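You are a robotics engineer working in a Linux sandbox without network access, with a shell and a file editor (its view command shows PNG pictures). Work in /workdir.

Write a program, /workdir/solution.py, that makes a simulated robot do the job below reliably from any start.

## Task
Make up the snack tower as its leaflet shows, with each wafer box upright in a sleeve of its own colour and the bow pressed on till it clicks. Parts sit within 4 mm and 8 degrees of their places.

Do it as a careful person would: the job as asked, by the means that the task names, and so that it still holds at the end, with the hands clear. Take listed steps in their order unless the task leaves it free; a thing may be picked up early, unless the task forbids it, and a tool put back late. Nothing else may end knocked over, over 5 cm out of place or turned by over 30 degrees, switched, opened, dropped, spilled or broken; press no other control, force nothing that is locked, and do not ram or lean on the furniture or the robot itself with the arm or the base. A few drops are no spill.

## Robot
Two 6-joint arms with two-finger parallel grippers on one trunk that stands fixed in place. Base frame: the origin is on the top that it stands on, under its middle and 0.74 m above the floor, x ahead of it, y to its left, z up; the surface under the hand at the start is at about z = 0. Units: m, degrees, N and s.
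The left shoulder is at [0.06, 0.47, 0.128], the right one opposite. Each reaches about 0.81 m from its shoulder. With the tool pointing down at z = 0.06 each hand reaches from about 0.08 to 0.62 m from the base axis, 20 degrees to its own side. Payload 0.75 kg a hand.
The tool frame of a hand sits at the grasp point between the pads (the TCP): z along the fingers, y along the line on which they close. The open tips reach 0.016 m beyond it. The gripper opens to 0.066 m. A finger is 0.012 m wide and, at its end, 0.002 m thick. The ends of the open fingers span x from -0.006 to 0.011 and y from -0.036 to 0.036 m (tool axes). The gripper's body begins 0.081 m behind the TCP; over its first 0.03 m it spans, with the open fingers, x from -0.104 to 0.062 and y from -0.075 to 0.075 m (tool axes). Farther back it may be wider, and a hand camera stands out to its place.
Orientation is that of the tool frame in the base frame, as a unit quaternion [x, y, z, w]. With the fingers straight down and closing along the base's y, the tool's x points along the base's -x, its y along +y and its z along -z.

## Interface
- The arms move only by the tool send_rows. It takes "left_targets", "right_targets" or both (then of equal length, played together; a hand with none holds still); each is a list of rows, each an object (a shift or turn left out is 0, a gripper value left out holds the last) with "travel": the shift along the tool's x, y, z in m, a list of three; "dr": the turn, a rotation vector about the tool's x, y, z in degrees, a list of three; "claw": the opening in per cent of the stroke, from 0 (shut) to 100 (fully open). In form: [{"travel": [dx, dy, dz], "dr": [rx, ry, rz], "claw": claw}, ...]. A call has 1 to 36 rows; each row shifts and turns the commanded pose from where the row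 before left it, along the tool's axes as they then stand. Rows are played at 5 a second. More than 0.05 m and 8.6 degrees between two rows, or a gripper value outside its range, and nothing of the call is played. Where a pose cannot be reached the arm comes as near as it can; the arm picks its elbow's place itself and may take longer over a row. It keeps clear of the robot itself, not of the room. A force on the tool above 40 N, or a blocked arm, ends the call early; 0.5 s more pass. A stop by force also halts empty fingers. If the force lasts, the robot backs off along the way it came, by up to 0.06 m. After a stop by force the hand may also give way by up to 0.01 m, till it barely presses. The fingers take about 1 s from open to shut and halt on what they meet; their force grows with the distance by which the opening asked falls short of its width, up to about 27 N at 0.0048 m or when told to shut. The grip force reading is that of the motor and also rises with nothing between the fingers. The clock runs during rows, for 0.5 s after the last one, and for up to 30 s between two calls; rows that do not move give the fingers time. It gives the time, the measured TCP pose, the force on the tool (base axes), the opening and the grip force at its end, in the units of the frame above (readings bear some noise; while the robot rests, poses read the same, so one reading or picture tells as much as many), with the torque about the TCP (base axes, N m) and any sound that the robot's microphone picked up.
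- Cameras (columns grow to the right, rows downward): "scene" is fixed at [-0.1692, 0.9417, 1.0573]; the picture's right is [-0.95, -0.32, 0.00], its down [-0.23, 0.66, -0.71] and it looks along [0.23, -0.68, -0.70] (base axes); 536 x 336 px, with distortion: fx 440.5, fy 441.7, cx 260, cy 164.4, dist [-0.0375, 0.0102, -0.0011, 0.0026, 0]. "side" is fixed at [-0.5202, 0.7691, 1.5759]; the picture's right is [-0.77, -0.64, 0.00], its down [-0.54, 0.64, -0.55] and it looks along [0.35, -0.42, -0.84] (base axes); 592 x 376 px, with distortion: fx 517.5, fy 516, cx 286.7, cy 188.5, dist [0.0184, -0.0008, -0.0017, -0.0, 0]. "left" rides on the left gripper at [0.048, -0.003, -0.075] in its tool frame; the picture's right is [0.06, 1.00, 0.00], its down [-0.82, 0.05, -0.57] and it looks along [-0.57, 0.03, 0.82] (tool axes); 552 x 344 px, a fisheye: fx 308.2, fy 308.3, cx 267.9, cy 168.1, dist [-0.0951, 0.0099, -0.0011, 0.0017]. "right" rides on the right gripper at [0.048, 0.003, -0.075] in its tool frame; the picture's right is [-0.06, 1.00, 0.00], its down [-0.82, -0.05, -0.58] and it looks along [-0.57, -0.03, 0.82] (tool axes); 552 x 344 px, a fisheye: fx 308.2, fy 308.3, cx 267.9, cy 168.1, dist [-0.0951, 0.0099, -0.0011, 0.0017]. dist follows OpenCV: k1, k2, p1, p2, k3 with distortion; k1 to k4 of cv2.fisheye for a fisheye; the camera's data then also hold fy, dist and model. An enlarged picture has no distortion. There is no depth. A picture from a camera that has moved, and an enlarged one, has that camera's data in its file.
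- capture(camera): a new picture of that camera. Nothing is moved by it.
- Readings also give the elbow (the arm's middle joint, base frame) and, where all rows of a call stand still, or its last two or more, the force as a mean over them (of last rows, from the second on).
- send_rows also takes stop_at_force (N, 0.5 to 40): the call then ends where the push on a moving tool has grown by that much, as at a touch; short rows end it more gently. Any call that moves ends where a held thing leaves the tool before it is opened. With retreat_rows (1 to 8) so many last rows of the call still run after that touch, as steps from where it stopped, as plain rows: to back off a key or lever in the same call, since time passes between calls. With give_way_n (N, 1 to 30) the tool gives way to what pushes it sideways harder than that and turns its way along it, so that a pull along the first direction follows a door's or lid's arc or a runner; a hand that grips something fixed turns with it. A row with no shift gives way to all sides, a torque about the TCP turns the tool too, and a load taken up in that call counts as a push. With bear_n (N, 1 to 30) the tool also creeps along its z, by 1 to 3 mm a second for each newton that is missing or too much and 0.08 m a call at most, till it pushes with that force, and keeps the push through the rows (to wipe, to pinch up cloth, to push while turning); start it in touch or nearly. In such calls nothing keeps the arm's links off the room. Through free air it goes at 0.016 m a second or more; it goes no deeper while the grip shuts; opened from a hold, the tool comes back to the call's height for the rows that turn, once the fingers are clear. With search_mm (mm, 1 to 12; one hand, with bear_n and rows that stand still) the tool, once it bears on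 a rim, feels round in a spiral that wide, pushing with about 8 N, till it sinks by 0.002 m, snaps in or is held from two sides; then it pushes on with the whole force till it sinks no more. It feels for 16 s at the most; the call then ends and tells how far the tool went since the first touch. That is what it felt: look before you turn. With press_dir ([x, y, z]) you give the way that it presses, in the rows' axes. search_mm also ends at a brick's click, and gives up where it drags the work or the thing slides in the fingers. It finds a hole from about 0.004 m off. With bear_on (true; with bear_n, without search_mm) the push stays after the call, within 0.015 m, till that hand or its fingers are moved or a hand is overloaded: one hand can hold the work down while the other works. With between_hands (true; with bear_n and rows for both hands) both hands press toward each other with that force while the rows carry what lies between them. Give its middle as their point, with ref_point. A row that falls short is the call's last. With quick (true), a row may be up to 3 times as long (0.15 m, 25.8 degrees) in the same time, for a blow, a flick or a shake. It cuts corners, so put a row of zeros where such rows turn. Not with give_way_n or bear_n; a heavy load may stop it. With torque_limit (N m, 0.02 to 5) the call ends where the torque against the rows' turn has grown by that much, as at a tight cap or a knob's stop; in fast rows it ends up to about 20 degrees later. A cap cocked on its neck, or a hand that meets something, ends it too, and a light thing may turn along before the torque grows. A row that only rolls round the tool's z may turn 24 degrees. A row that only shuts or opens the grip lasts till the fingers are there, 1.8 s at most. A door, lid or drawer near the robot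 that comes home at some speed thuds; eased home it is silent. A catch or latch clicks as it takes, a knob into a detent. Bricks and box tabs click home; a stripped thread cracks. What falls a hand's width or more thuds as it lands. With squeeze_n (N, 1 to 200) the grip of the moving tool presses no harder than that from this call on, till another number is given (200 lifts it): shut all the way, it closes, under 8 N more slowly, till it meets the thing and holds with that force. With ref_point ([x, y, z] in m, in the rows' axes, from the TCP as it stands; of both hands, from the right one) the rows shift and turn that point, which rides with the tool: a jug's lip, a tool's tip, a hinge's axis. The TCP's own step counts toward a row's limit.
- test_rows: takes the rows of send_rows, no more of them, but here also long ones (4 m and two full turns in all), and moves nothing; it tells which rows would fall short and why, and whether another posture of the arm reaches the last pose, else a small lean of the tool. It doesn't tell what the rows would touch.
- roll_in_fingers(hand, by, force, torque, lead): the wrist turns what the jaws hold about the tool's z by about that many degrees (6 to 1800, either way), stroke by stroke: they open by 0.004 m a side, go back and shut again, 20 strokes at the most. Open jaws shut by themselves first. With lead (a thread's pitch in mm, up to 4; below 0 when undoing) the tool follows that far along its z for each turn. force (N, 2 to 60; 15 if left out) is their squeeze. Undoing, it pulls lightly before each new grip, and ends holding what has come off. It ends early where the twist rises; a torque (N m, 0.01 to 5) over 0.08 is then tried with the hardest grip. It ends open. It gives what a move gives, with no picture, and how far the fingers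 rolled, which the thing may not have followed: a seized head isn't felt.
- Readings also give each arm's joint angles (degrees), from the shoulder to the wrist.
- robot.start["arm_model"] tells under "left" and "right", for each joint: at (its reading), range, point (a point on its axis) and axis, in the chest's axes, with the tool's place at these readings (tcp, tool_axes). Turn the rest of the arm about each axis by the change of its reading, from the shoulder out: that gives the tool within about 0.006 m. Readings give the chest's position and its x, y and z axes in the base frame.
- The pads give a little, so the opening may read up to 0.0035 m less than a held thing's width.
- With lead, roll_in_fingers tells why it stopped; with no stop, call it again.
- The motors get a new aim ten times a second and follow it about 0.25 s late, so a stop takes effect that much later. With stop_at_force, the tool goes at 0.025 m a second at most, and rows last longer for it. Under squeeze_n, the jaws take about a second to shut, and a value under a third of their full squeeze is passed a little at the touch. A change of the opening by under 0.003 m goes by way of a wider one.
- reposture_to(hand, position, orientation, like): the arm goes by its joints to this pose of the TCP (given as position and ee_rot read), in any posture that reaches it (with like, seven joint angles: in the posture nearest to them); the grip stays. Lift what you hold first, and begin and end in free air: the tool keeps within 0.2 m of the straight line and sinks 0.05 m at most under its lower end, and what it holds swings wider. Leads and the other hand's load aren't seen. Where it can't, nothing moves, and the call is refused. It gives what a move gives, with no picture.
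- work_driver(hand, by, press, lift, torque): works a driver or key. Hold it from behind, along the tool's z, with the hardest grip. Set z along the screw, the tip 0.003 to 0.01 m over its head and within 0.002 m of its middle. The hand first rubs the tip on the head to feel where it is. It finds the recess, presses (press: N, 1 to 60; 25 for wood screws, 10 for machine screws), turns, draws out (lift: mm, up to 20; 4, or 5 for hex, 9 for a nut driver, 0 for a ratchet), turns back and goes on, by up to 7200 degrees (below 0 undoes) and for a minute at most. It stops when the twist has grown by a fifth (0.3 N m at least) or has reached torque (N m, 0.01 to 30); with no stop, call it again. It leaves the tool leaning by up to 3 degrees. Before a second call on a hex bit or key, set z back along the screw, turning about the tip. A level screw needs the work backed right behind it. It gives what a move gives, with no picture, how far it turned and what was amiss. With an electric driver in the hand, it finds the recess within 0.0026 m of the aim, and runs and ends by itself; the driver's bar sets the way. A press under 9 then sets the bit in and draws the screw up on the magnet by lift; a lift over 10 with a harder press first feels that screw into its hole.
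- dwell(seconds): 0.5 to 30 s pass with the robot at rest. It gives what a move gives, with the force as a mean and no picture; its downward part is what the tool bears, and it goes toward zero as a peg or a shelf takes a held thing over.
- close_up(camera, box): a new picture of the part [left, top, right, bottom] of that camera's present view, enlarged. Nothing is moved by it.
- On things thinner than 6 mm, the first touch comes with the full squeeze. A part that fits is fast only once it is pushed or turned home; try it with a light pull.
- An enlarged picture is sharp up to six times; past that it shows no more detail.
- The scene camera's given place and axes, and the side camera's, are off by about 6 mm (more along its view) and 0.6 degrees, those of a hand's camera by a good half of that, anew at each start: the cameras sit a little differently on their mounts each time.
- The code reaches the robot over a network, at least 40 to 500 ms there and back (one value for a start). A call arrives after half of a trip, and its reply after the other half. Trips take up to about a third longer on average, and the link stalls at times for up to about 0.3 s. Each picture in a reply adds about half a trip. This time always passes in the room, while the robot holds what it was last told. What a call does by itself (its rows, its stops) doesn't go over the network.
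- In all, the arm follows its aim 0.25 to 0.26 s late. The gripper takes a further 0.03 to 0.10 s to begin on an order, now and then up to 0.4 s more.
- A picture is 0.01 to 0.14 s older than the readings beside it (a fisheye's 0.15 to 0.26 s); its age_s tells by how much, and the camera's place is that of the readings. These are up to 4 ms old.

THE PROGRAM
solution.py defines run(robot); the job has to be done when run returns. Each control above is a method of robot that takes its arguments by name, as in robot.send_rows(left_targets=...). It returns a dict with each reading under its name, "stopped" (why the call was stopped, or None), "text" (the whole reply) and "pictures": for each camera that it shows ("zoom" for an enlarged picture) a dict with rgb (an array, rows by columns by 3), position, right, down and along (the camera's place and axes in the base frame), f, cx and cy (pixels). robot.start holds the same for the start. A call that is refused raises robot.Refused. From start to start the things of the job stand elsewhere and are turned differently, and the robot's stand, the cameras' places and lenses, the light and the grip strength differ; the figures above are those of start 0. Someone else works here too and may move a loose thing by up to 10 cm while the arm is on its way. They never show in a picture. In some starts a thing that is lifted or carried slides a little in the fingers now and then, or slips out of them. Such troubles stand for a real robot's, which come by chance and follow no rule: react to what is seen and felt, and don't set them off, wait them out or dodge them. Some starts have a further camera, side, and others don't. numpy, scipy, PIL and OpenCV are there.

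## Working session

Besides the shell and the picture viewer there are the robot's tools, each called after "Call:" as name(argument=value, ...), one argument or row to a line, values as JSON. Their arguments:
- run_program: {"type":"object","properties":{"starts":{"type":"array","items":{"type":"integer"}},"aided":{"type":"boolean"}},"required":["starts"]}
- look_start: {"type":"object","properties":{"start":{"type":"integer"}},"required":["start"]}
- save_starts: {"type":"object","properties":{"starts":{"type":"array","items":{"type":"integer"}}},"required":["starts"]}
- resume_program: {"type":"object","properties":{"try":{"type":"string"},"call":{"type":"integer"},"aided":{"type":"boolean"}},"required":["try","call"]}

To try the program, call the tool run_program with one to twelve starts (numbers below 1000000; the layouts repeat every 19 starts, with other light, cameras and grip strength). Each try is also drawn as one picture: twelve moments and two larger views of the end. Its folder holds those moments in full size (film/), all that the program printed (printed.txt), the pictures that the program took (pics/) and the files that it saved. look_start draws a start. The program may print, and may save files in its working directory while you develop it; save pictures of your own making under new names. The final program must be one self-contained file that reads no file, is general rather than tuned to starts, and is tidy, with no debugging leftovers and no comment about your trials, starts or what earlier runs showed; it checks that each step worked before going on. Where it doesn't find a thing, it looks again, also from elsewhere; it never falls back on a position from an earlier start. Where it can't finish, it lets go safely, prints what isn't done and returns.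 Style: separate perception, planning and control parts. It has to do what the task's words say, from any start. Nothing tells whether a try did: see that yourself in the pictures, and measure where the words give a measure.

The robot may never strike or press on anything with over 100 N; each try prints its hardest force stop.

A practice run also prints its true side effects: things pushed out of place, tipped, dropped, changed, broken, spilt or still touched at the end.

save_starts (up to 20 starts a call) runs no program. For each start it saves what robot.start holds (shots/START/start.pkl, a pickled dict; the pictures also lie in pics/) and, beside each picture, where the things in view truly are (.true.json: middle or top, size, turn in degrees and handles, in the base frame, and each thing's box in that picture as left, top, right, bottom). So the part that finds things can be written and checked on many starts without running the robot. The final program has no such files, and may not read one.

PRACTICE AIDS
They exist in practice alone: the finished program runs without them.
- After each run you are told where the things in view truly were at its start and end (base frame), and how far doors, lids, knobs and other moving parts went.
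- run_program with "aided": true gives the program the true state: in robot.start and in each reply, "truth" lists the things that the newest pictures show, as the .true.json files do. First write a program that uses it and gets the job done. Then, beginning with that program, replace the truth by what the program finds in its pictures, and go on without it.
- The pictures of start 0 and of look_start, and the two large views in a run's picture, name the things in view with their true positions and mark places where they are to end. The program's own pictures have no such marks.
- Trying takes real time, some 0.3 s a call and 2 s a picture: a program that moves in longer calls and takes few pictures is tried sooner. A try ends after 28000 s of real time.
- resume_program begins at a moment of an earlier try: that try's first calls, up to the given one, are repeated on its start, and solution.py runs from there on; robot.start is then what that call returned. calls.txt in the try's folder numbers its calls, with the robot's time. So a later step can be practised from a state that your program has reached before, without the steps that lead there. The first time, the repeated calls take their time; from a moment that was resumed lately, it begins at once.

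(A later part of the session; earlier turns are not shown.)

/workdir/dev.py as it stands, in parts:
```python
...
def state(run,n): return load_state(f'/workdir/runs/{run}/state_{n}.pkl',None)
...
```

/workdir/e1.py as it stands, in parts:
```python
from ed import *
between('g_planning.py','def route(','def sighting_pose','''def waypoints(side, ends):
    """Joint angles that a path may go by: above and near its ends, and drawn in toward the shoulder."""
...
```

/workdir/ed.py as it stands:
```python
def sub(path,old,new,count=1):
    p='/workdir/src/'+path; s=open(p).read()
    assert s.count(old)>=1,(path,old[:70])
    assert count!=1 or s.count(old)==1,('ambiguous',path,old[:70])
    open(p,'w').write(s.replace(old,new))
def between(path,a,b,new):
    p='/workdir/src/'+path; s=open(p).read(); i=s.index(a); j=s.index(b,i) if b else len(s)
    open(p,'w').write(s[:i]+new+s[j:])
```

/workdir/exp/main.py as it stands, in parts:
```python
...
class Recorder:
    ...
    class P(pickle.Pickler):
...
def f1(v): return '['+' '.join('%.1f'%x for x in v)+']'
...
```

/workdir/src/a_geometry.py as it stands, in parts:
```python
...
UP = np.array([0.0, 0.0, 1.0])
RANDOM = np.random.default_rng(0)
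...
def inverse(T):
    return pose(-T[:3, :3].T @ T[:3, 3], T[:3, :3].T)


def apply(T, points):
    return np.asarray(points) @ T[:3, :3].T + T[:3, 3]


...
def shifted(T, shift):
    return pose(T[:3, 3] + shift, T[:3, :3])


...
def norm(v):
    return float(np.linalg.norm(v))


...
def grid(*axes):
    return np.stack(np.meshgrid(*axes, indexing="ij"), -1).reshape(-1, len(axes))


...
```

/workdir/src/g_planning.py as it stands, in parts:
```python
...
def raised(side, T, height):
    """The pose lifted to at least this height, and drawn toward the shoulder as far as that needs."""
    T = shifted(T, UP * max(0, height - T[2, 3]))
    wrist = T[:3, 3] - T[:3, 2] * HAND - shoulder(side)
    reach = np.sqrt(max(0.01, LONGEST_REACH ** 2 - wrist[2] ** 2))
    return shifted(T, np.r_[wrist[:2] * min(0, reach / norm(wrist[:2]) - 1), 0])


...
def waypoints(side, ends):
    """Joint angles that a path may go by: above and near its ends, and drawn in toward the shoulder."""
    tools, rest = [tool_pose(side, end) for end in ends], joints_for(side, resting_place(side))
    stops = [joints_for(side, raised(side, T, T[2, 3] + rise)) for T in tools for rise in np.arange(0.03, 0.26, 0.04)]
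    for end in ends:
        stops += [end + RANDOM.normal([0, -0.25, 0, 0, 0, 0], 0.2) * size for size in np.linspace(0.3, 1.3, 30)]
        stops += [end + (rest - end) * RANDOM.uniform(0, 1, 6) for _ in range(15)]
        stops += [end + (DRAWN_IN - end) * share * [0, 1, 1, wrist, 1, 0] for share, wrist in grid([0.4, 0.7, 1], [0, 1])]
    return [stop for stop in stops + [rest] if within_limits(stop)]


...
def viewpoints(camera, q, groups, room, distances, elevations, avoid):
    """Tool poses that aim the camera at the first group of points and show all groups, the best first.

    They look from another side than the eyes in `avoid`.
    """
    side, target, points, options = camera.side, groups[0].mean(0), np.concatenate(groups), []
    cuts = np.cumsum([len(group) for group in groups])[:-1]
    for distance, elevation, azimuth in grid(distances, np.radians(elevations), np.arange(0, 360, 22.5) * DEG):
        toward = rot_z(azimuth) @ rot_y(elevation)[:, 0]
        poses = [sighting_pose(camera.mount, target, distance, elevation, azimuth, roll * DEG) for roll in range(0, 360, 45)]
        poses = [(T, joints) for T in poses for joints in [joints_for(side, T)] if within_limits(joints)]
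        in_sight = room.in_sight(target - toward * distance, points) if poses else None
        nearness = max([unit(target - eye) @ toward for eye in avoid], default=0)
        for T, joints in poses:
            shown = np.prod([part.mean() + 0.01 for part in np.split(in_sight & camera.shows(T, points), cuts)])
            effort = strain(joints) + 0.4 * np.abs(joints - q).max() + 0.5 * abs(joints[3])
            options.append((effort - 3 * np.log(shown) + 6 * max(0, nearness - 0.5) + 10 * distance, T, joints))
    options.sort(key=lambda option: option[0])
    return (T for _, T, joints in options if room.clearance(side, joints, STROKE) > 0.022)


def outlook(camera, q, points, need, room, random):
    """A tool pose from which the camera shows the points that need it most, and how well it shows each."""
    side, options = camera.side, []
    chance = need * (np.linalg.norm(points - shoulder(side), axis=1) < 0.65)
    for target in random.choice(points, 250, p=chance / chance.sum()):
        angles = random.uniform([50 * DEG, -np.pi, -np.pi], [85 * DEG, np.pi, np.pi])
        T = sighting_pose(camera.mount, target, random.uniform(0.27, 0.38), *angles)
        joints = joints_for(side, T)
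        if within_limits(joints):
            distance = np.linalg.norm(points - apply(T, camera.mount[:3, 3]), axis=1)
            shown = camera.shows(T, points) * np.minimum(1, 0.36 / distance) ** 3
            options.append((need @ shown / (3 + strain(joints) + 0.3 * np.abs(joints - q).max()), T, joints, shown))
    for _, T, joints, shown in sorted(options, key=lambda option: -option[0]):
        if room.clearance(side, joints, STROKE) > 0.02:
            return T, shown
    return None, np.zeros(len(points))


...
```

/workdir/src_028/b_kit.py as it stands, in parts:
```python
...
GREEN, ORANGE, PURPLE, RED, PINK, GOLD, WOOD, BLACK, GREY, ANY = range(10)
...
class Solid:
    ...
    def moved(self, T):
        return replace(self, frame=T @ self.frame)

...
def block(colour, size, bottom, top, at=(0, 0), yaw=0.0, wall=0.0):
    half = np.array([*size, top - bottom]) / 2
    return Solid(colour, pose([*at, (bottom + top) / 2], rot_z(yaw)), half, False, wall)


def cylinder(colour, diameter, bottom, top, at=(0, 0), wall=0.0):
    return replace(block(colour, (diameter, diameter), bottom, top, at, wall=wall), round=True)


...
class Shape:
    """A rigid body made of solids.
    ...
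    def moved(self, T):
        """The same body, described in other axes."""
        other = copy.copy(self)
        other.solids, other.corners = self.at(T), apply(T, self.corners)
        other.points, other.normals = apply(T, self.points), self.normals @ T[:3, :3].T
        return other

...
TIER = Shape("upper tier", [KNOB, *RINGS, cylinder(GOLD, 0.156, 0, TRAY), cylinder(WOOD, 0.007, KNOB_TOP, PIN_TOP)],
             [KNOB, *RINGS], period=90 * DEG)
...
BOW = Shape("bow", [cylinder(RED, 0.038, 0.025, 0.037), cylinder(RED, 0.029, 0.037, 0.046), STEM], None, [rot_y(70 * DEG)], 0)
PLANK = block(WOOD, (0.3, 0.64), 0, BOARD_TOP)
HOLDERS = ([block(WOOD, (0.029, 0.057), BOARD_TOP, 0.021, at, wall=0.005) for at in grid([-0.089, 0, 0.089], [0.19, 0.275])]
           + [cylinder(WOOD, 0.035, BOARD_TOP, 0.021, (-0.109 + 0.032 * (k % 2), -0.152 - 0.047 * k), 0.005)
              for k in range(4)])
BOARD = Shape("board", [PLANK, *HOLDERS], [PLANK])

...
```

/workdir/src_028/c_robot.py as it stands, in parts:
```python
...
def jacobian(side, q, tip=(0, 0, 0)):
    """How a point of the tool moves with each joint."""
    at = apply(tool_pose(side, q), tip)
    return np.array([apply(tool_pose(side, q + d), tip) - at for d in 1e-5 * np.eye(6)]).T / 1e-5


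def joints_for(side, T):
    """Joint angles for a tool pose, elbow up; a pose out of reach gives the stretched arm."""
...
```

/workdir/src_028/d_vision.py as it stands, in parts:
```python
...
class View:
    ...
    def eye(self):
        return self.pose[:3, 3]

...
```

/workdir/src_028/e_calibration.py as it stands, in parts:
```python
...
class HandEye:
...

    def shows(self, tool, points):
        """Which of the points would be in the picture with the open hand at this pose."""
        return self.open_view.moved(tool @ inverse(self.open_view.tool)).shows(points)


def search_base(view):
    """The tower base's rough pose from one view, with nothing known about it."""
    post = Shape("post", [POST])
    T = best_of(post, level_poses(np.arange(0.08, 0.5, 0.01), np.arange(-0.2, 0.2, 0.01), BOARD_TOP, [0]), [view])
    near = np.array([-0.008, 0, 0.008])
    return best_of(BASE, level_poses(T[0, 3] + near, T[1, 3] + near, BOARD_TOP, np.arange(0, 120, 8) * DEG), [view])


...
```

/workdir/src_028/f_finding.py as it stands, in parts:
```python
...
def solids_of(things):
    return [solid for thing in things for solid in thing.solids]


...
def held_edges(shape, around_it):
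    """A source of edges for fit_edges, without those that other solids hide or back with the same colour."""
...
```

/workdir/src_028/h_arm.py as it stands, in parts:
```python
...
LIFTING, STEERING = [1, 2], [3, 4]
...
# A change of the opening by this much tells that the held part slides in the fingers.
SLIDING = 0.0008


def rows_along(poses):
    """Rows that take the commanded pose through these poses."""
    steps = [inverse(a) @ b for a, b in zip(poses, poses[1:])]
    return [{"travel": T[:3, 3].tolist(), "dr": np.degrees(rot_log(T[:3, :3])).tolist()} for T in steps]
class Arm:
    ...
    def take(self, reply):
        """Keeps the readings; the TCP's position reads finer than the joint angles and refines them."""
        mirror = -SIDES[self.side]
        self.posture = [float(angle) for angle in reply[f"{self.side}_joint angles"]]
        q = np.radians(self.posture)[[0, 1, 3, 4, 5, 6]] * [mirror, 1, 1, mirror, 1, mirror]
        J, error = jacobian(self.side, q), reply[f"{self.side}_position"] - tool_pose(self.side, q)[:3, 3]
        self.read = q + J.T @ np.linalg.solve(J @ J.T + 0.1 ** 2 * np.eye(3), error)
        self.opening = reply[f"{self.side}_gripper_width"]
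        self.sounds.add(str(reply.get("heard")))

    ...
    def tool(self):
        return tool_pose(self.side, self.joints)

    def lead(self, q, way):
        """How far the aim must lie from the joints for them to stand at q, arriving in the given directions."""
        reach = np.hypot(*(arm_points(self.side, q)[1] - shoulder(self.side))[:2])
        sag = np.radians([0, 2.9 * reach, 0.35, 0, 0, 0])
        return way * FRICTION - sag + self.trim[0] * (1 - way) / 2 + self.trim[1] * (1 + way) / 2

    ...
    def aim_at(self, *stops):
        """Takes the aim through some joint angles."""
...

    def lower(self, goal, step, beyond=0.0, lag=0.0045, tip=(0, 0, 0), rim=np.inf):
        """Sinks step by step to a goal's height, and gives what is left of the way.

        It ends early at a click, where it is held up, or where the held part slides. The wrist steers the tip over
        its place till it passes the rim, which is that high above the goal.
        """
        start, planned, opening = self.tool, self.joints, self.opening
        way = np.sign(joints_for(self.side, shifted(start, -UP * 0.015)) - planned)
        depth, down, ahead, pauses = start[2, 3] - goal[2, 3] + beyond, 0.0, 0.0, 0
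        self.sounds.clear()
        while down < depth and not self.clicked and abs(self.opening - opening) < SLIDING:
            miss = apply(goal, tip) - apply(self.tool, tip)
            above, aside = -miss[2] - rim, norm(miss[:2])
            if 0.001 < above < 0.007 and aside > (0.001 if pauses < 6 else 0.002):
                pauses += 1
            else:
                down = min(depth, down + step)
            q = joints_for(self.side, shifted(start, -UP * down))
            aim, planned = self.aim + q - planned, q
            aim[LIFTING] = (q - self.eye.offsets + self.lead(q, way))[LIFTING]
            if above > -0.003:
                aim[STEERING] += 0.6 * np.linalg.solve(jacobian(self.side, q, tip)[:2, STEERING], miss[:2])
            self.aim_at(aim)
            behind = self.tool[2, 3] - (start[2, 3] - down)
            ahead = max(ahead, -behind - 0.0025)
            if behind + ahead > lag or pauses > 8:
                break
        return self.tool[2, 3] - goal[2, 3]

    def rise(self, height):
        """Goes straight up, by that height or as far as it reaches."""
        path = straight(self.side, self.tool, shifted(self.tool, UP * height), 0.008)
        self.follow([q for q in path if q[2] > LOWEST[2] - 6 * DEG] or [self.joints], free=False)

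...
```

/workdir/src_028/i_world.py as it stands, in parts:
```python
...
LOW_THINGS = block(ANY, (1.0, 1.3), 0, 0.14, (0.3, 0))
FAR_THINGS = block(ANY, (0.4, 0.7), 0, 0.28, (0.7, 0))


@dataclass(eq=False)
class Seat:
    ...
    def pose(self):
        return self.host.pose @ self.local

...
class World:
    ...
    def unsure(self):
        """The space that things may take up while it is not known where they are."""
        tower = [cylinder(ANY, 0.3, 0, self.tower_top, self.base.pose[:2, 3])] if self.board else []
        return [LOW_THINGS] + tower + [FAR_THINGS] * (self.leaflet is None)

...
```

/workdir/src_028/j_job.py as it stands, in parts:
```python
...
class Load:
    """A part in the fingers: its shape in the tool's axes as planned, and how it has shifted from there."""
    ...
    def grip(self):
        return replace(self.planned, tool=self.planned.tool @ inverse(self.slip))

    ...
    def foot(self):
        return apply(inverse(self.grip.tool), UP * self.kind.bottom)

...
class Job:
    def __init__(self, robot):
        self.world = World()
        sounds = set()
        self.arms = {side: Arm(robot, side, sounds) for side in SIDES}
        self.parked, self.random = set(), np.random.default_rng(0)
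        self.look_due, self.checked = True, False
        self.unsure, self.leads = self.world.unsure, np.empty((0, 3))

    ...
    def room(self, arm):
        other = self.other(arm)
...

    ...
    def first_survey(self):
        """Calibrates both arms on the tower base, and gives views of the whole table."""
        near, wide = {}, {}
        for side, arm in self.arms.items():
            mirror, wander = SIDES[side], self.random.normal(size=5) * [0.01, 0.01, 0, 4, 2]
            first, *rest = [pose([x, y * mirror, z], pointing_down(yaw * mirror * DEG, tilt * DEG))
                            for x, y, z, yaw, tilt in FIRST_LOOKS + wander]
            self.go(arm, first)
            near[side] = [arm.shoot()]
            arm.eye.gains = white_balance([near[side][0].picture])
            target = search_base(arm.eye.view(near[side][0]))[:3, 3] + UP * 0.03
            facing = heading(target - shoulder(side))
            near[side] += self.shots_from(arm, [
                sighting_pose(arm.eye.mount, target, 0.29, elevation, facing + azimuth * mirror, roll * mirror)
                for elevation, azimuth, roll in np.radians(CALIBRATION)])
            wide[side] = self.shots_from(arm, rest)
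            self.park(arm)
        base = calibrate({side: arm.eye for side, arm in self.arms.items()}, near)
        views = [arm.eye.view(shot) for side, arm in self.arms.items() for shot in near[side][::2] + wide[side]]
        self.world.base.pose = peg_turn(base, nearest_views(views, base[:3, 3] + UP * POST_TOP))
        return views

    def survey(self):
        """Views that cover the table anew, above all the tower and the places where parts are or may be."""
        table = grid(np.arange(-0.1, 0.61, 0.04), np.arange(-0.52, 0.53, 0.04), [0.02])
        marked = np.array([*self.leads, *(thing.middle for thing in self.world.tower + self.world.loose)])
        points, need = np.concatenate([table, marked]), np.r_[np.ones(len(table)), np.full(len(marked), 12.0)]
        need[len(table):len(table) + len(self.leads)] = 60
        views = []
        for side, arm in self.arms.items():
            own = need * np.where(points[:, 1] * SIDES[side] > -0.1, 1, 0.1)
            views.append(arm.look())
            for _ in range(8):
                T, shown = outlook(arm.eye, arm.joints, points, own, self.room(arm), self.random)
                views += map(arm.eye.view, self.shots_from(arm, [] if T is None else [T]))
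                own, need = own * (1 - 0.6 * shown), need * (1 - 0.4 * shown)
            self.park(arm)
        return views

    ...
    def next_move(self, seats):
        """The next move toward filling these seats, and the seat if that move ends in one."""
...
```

```bash
cd /workdir; export OMP_NUM_THREADS=1 OPENBLAS_NUM_THREADS=1; cat > e2.py <<'E'
from ed import *
sub('b_kit.py','BOARD = Shape("board", [PLANK, *HOLDERS], [PLANK])','''WALL_BEHIND = block(ANY, (0.1, 2.0), 0, 1.0, (0.442, 0))
BOARD = Shape("board", [PLANK, *HOLDERS, WALL_BEHIND], [PLANK])''')
sub('i_world.py','''FAR_THINGS = block(ANY, (0.4, 0.7), 0, 0.28, (0.7, 0))
''','''FAR_THINGS = block(ANY, (0.4, 0.7), 0, 0.28, (0.7, 0))
NEAREST_WALL = WALL_BEHIND.moved(pose([0.24, 0, 0]))
''')
sub('i_world.py','''        tower = [cylinder(ANY, 0.3, 0, self.tower_top, self.base.pose[:2, 3])] if self.board else []
        return [LOW_THINGS] + tower + [FAR_THINGS] * (self.leaflet is None)''','''        tall = cylinder(ANY, 0.3, 0, self.tower_top, self.base.pose[:2, 3]) if self.board else NEAREST_WALL
        return [LOW_THINGS, tall] + [FAR_THINGS] * (self.leaflet is None)''')
sub('h_arm.py','''SLIDING = 0.0008
''','''SLIDING = 0.0008
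# The upward force that friction alone shows in a descent, and how much more tells of a touch.
FREE_DESCENT, TOUCH = 3.0, 5.5
# The stiffness of the stretched arm, in newtons a metre.
SOFTEST = 450
''')
sub('h_arm.py','''        self.opening = reply[f"{self.side}_gripper_width"]
''','''        self.opening, self.upthrust = reply[f"{self.side}_gripper_width"], reply[f"{self.side}_ft_force"][2]
''')
between('h_arm.py','    def lower(','    def rise(','''    def lower(self, goal, step, beyond=0.0, force=TOUCH, tip=(0, 0, 0), rim=np.inf):
        """Sinks step by step to a goal's height or so far beyond it, and gives how far above the goal it ends.

        It ends early at a click, where it pushes with that force, or where the held part slides. The wrist steers
        the tip over its place till it passes the rim, which is that high above the goal.
        """
        start, planned, opening = self.tool, self.joints, self.opening
        way = np.sign(joints_for(self.side, shifted(start, -UP * 0.015)) - planned)
        down, pauses, felt = 0.0, 0, [FREE_DESCENT]
        self.sounds.clear()
        while pauses < 9 and not self.clicked and abs(self.opening - opening) < SLIDING:
            left, behind = self.tool[2, 3] - goal[2, 3] + beyond, self.tool[2, 3] - start[2, 3] + down
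            if left < 0.001 or max(felt[-1] - max(FREE_DESCENT, np.median(felt)), SOFTEST * behind) > force:
                break
            miss = apply(goal, tip) - apply(self.tool, tip)
            above, aside = -miss[2] - rim, norm(miss[:2])
            if 0.001 < above < 0.007 and aside > (0.001 if pauses < 6 else 0.002):
                pauses += 1
            else:
                down += np.clip(left, 0.002, step)
            q = joints_for(self.side, shifted(start, -UP * down))
            aim, planned = self.aim + q - planned, q
            aim[LIFTING] = (q - self.eye.offsets + self.lead(q, way))[LIFTING]
            if above > -0.003:
                aim[STEERING] += 0.6 * np.linalg.solve(jacobian(self.side, q, tip)[:2, STEERING], miss[:2])
            self.aim_at(aim)
            felt.append(self.upthrust)
        return self.tool[2, 3] - goal[2, 3]

''')
sub('g_planning.py','def outlook(','''def gauging_poses(camera, seating, height, shape, slip, host, solids):
    """Tool poses high over a seat, the best first: they show the host, and the held part against other colours."""
    def merit(T):
        edges = held_edges(shape, solids)(camera.view_from(T), T @ slip)[0]
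        shown = camera.view_from(T).shows(apply(host.pose, host.shape.points)).mean()
        return len(edges) + 30 * shown - 60 * norm((T - seating)[:2, 3])

    shifts = grid([-0.04, 0, 0.04], [-0.04, 0, 0.04], [0])
    return sorted((raised(camera.side, shifted(seating, shift), height) for shift in shifts), key=merit, reverse=True)


def outlook(''')
between('e_calibration.py','    def shows(self, tool, points):','def search_base','''    def view_from(self, tool):
        """A stand-in for the view with the open hand at this pose; it tells what would be in the picture."""
        return self.open_view.moved(tool @ inverse(self.open_view.tool))


''')
sub('g_planning.py','in_sight & camera.shows(T, points)','in_sight & camera.view_from(T).shows(points)')
sub('g_planning.py','shown = camera.shows(T, points) *','shown = camera.view_from(T).shows(points) *')
sub('g_planning.py','def outlook(camera, q, points, need, room, random):','def outlook(camera, q, points, need, room):')
sub('g_planning.py','in random.choice(points','in RANDOM.choice(points')
sub('g_planning.py','angles = random.uniform','angles = RANDOM.uniform')
sub('g_planning.py','target, random.uniform(0.27','target, RANDOM.uniform(0.27')
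sub('j_job.py',', self.room(arm), self.random)',', self.room(arm))')
sub('j_job.py','self.random.normal','RANDOM.normal')
sub('j_job.py','        self.parked, self.random = set(), np.random.default_rng(0)\n        self.look_due, self.checked = True, False\n','        self.parked, self.look_due, self.checked = set(), True, False\n')
E
python3 e2.py; grep -n "\.shows(" src/*.py | grep -v "view" ; cat > a7.py <<'E'
exec(open('/workdir/dev.py').read())
for run in ('028_start83','028_start84','028_start87','028_start82'):
    ns=sorted(int(f.split('_')[-1][:-4]) for f in glob.glob(f'runs/{run}/state_*.pkl'))
    for n in ns:
        job=state(run,n); w=job.world
        for t in w.loose: t.inspected=True
        try: mv,seat=job.next_move(w.open_seats)
        except Exception as e: print(e); continue
        if not seat or seat.shape in (TIER,BOW): continue
        arm=job.arms[mv.side]; w.loose.remove(mv.thing); load=Load(mv,mv.start@mv.grip.tool); S=mv.goal@mv.grip.tool; H=w.tower_top+.015+load.foot[2]; sol=solids_of(w.things)
        t=time.time(); P=gauging_poses(arm.eye,S,H,load.shape,load.slip,seat.host,sol); t=time.time()-t
        def d(T): v=arm.eye.view_from(T); return '%s e%d h%.2f'%(f1(((T-S)[:3,3]@S[:3,:3])*1e3),len(held_edges(load.shape,sol)(v,T@load.slip)[0]),v.shows(apply(seat.host.pose,seat.host.shape.points)).mean())
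        print(run[9:],n,seat.shape.name[:2],'w%.0f'%(mv.grip.width*1e3),'old',d(raised(arm.side,S,H)),'new',d(P[0]),'free',len(held_edges(load.shape,[])(arm.eye.view_from(S),S@load.slip)[0]),'%.2f'%t)
E
python3 a7.py
```

```text
83 70 or w44 old [-3.9 5.6 -133.9] e73 h0.27 new [-3.9 5.6 -133.9] e73 h0.27 free 73 0.03
83 105 or w44 old [-7.0 -23.8 -133.9] e73 h0.27 new [0.1 -39.6 -134.0] e73 h0.34 free 73 0.03
83 184 gr w16 old [9.2 0.5 -133.6] e49 h0.81 new [63.9 -13.5 -129.8] e66 h0.90 free 66 0.03
83 350 gr w16 old [9.4 0.1 -133.8] e49 h0.87 new [64.0 -14.0 -130.0] e66 h0.87 free 66 0.04
83 387 gr w16 old [-3.3 16.8 -136.5] e52 h0.83 new [-19.2 -9.4 -139.6] e66 h0.77 free 66 0.03
83 552 gr w16 old [-12.0 -40.5 -138.3] e66 h0.74 new [-5.0 -47.4 -136.9] e66 h0.79 free 66 0.04
83 612 or w16 old [10.1 -0.8 -133.4] e54 h0.77 new [64.8 -14.4 -129.2] e66 h0.84 free 66 0.03
83 771 tu w22 old [-3.9 -17.1 -119.1] e53 h0.14 new [45.7 -30.2 -119.3] e53 h0.86 free 53 0.04
83 811 tu w22 old [-18.3 -0.2 -116.2] e53 h0.93 new [-18.3 -0.2 -116.2] e53 h0.93 free 53 0.02
83 845 tu w22 old [-6.3 32.2 -118.6] e53 h0.13 new [41.6 17.3 -126.1] e50 h0.83 free 53 0.02
83 932 tu w22 old [31.4 -15.3 -124.1] e53 h0.62 new [42.0 15.9 -125.8] e53 h0.83 free 53 0.03
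84 70 or w44 old [0.0 -0.1 -134.0] e73 h0.31 new [0.0 -0.1 -134.0] e73 h0.31 free 73 0.03
84 105 or w44 old [0.8 0.2 -134.4] e73 h0.31 new [0.8 0.2 -134.4] e73 h0.31 free 73 0.02
84 141 gr w16 old [8.8 -0.5 -133.6] e48 h0.87 new [63.3 -15.2 -130.0] e66 h0.87 free 66 0.02
84 177 gr w16 old [7.0 -13.8 -134.2] e52 h0.85 new [36.2 -56.1 -128.9] e58 h1.00 free 66 0.03
84 343 gr w16 old [6.4 -14.9 -134.5] e51 h0.85 new [35.8 -57.0 -129.0] e58 h1.00 free 66 0.03
84 380 gr w16 old [7.8 -13.6 -134.2] e52 h0.85 new [37.1 -56.0 -128.7] e58 h1.00 free 66 0.03
84 468 or w44 old [5.6 -1.9 -136.2] e64 h0.28 new [7.5 -51.3 -136.1] e65 h0.34 free 73 0.02
84 667 tu w22 old [1.7 -7.2 -120.3] e53 h1.00 new [1.7 -7.2 -120.3] e53 h1.00 free 53 0.04
84 700 tu w22 old [-10.1 3.9 -117.8] e54 h1.00 new [-10.1 3.9 -117.8] e54 h1.00 free 54 0.04
84 737 tu w22 old [-4.3 38.6 -118.9] e40 h0.99 new [36.3 9.8 -130.9] e54 h1.00 free 54 0.04
84 798 tu w22 old [-14.1 -28.0 -115.8] e44 h0.97 new [29.0 -0.6 -128.5] e54 h1.00 free 54 0.03
87 66 or w44 old [-0.0 0.2 -134.0] e73 h0.28 new [45.2 8.6 -134.0] e73 h0.61 free 73 0.03
87 100 or w44 old [0.4 -1.0 -134.3] e69 h0.28 new [51.8 4.1 -134.2] e71 h0.65 free 73 0.03
87 136 gr w16 old [7.9 6.6 -134.2] e50 h0.79 new [45.2 -12.3 -136.9] e62 h0.93 free 66 0.02
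87 170 or w44 old [-13.3 -5.3 -131.2] e64 h0.09 new [-20.9 -41.9 -129.2] e73 h0.08 free 73 0.02
87 327 gr w16 old [8.6 2.0 -132.9] e47 h0.79 new [45.4 44.9 -129.9] e66 h0.80 free 66 0.02
87 387 gr w16 old [10.2 21.8 -134.1] e47 h0.89 new [37.0 43.8 -128.7] e61 h1.00 free 66 0.02
87 511 tu w22 old [-0.2 0.1 -118.9] e53 h0.22 new [38.0 -33.9 -119.0] e53 h0.86 free 53 0.02
87 547 tu w22 old [-4.5 6.0 -118.7] e53 h0.15 new [26.3 27.1 -118.9] e53 h0.76 free 53 0.02
87 582 tu w22 old [9.0 -32.4 -121.2] e53 h0.24 new [44.9 -5.9 -126.4] e53 h0.86 free 53 0.04
87 616 tu w22 old [-22.5 -26.7 -122.7] e40 h0.98 new [-42.9 -0.2 -125.2] e53 h0.91 free 53 0.02
82 68 or w44 old [9.7 -16.7 -134.2] e60 h0.31 new [57.0 -4.2 -134.1] e73 h0.64 free 73 0.02
82 105 gr w44 old [0.3 -0.1 -134.2] e64 h0.25 new [56.8 -4.1 -134.1] e73 h0.64 free 73 0.02
82 144 gr w16 old [8.8 -0.4 -133.6] e51 h0.78 new [46.6 -13.3 -131.1] e66 h0.86 free 66 0.02
82 183 or w16 old [-3.1 12.8 -134.7] e48 h0.72 new [30.2 49.6 -132.3] e62 h0.89 free 66 0.02
82 274 or w16 old [9.2 1.0 -134.3] e51 h0.78 new [40.7 47.9 -131.8] e60 h0.95 free 66 0.03
82 331 gr w16 old [23.6 -46.9 -131.3] e57 h0.89 new [57.7 -49.8 -124.6] e59 h0.98 free 66 0.03
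82 491 tu w22 old [-5.0 -39.3 -119.8] e53 h0.14 new [40.6 -49.1 -119.3] e53 h0.86 free 53 0.02
82 524 tu w22 old [-18.0 -0.2 -116.2] e53 h0.95 new [-18.0 -0.2 -116.2] e53 h0.95 free 53 0.02
82 555 tu w22 old [-2.5 49.8 -119.5] e53 h0.22 new [29.3 40.9 -124.5] e49 h0.76 free 53 0.02
82 591 tu w22 old [1.0 -9.3 -120.9] e54 h0.14 new [19.2 11.9 -126.4] e54 h0.42 free 54 0.02
```

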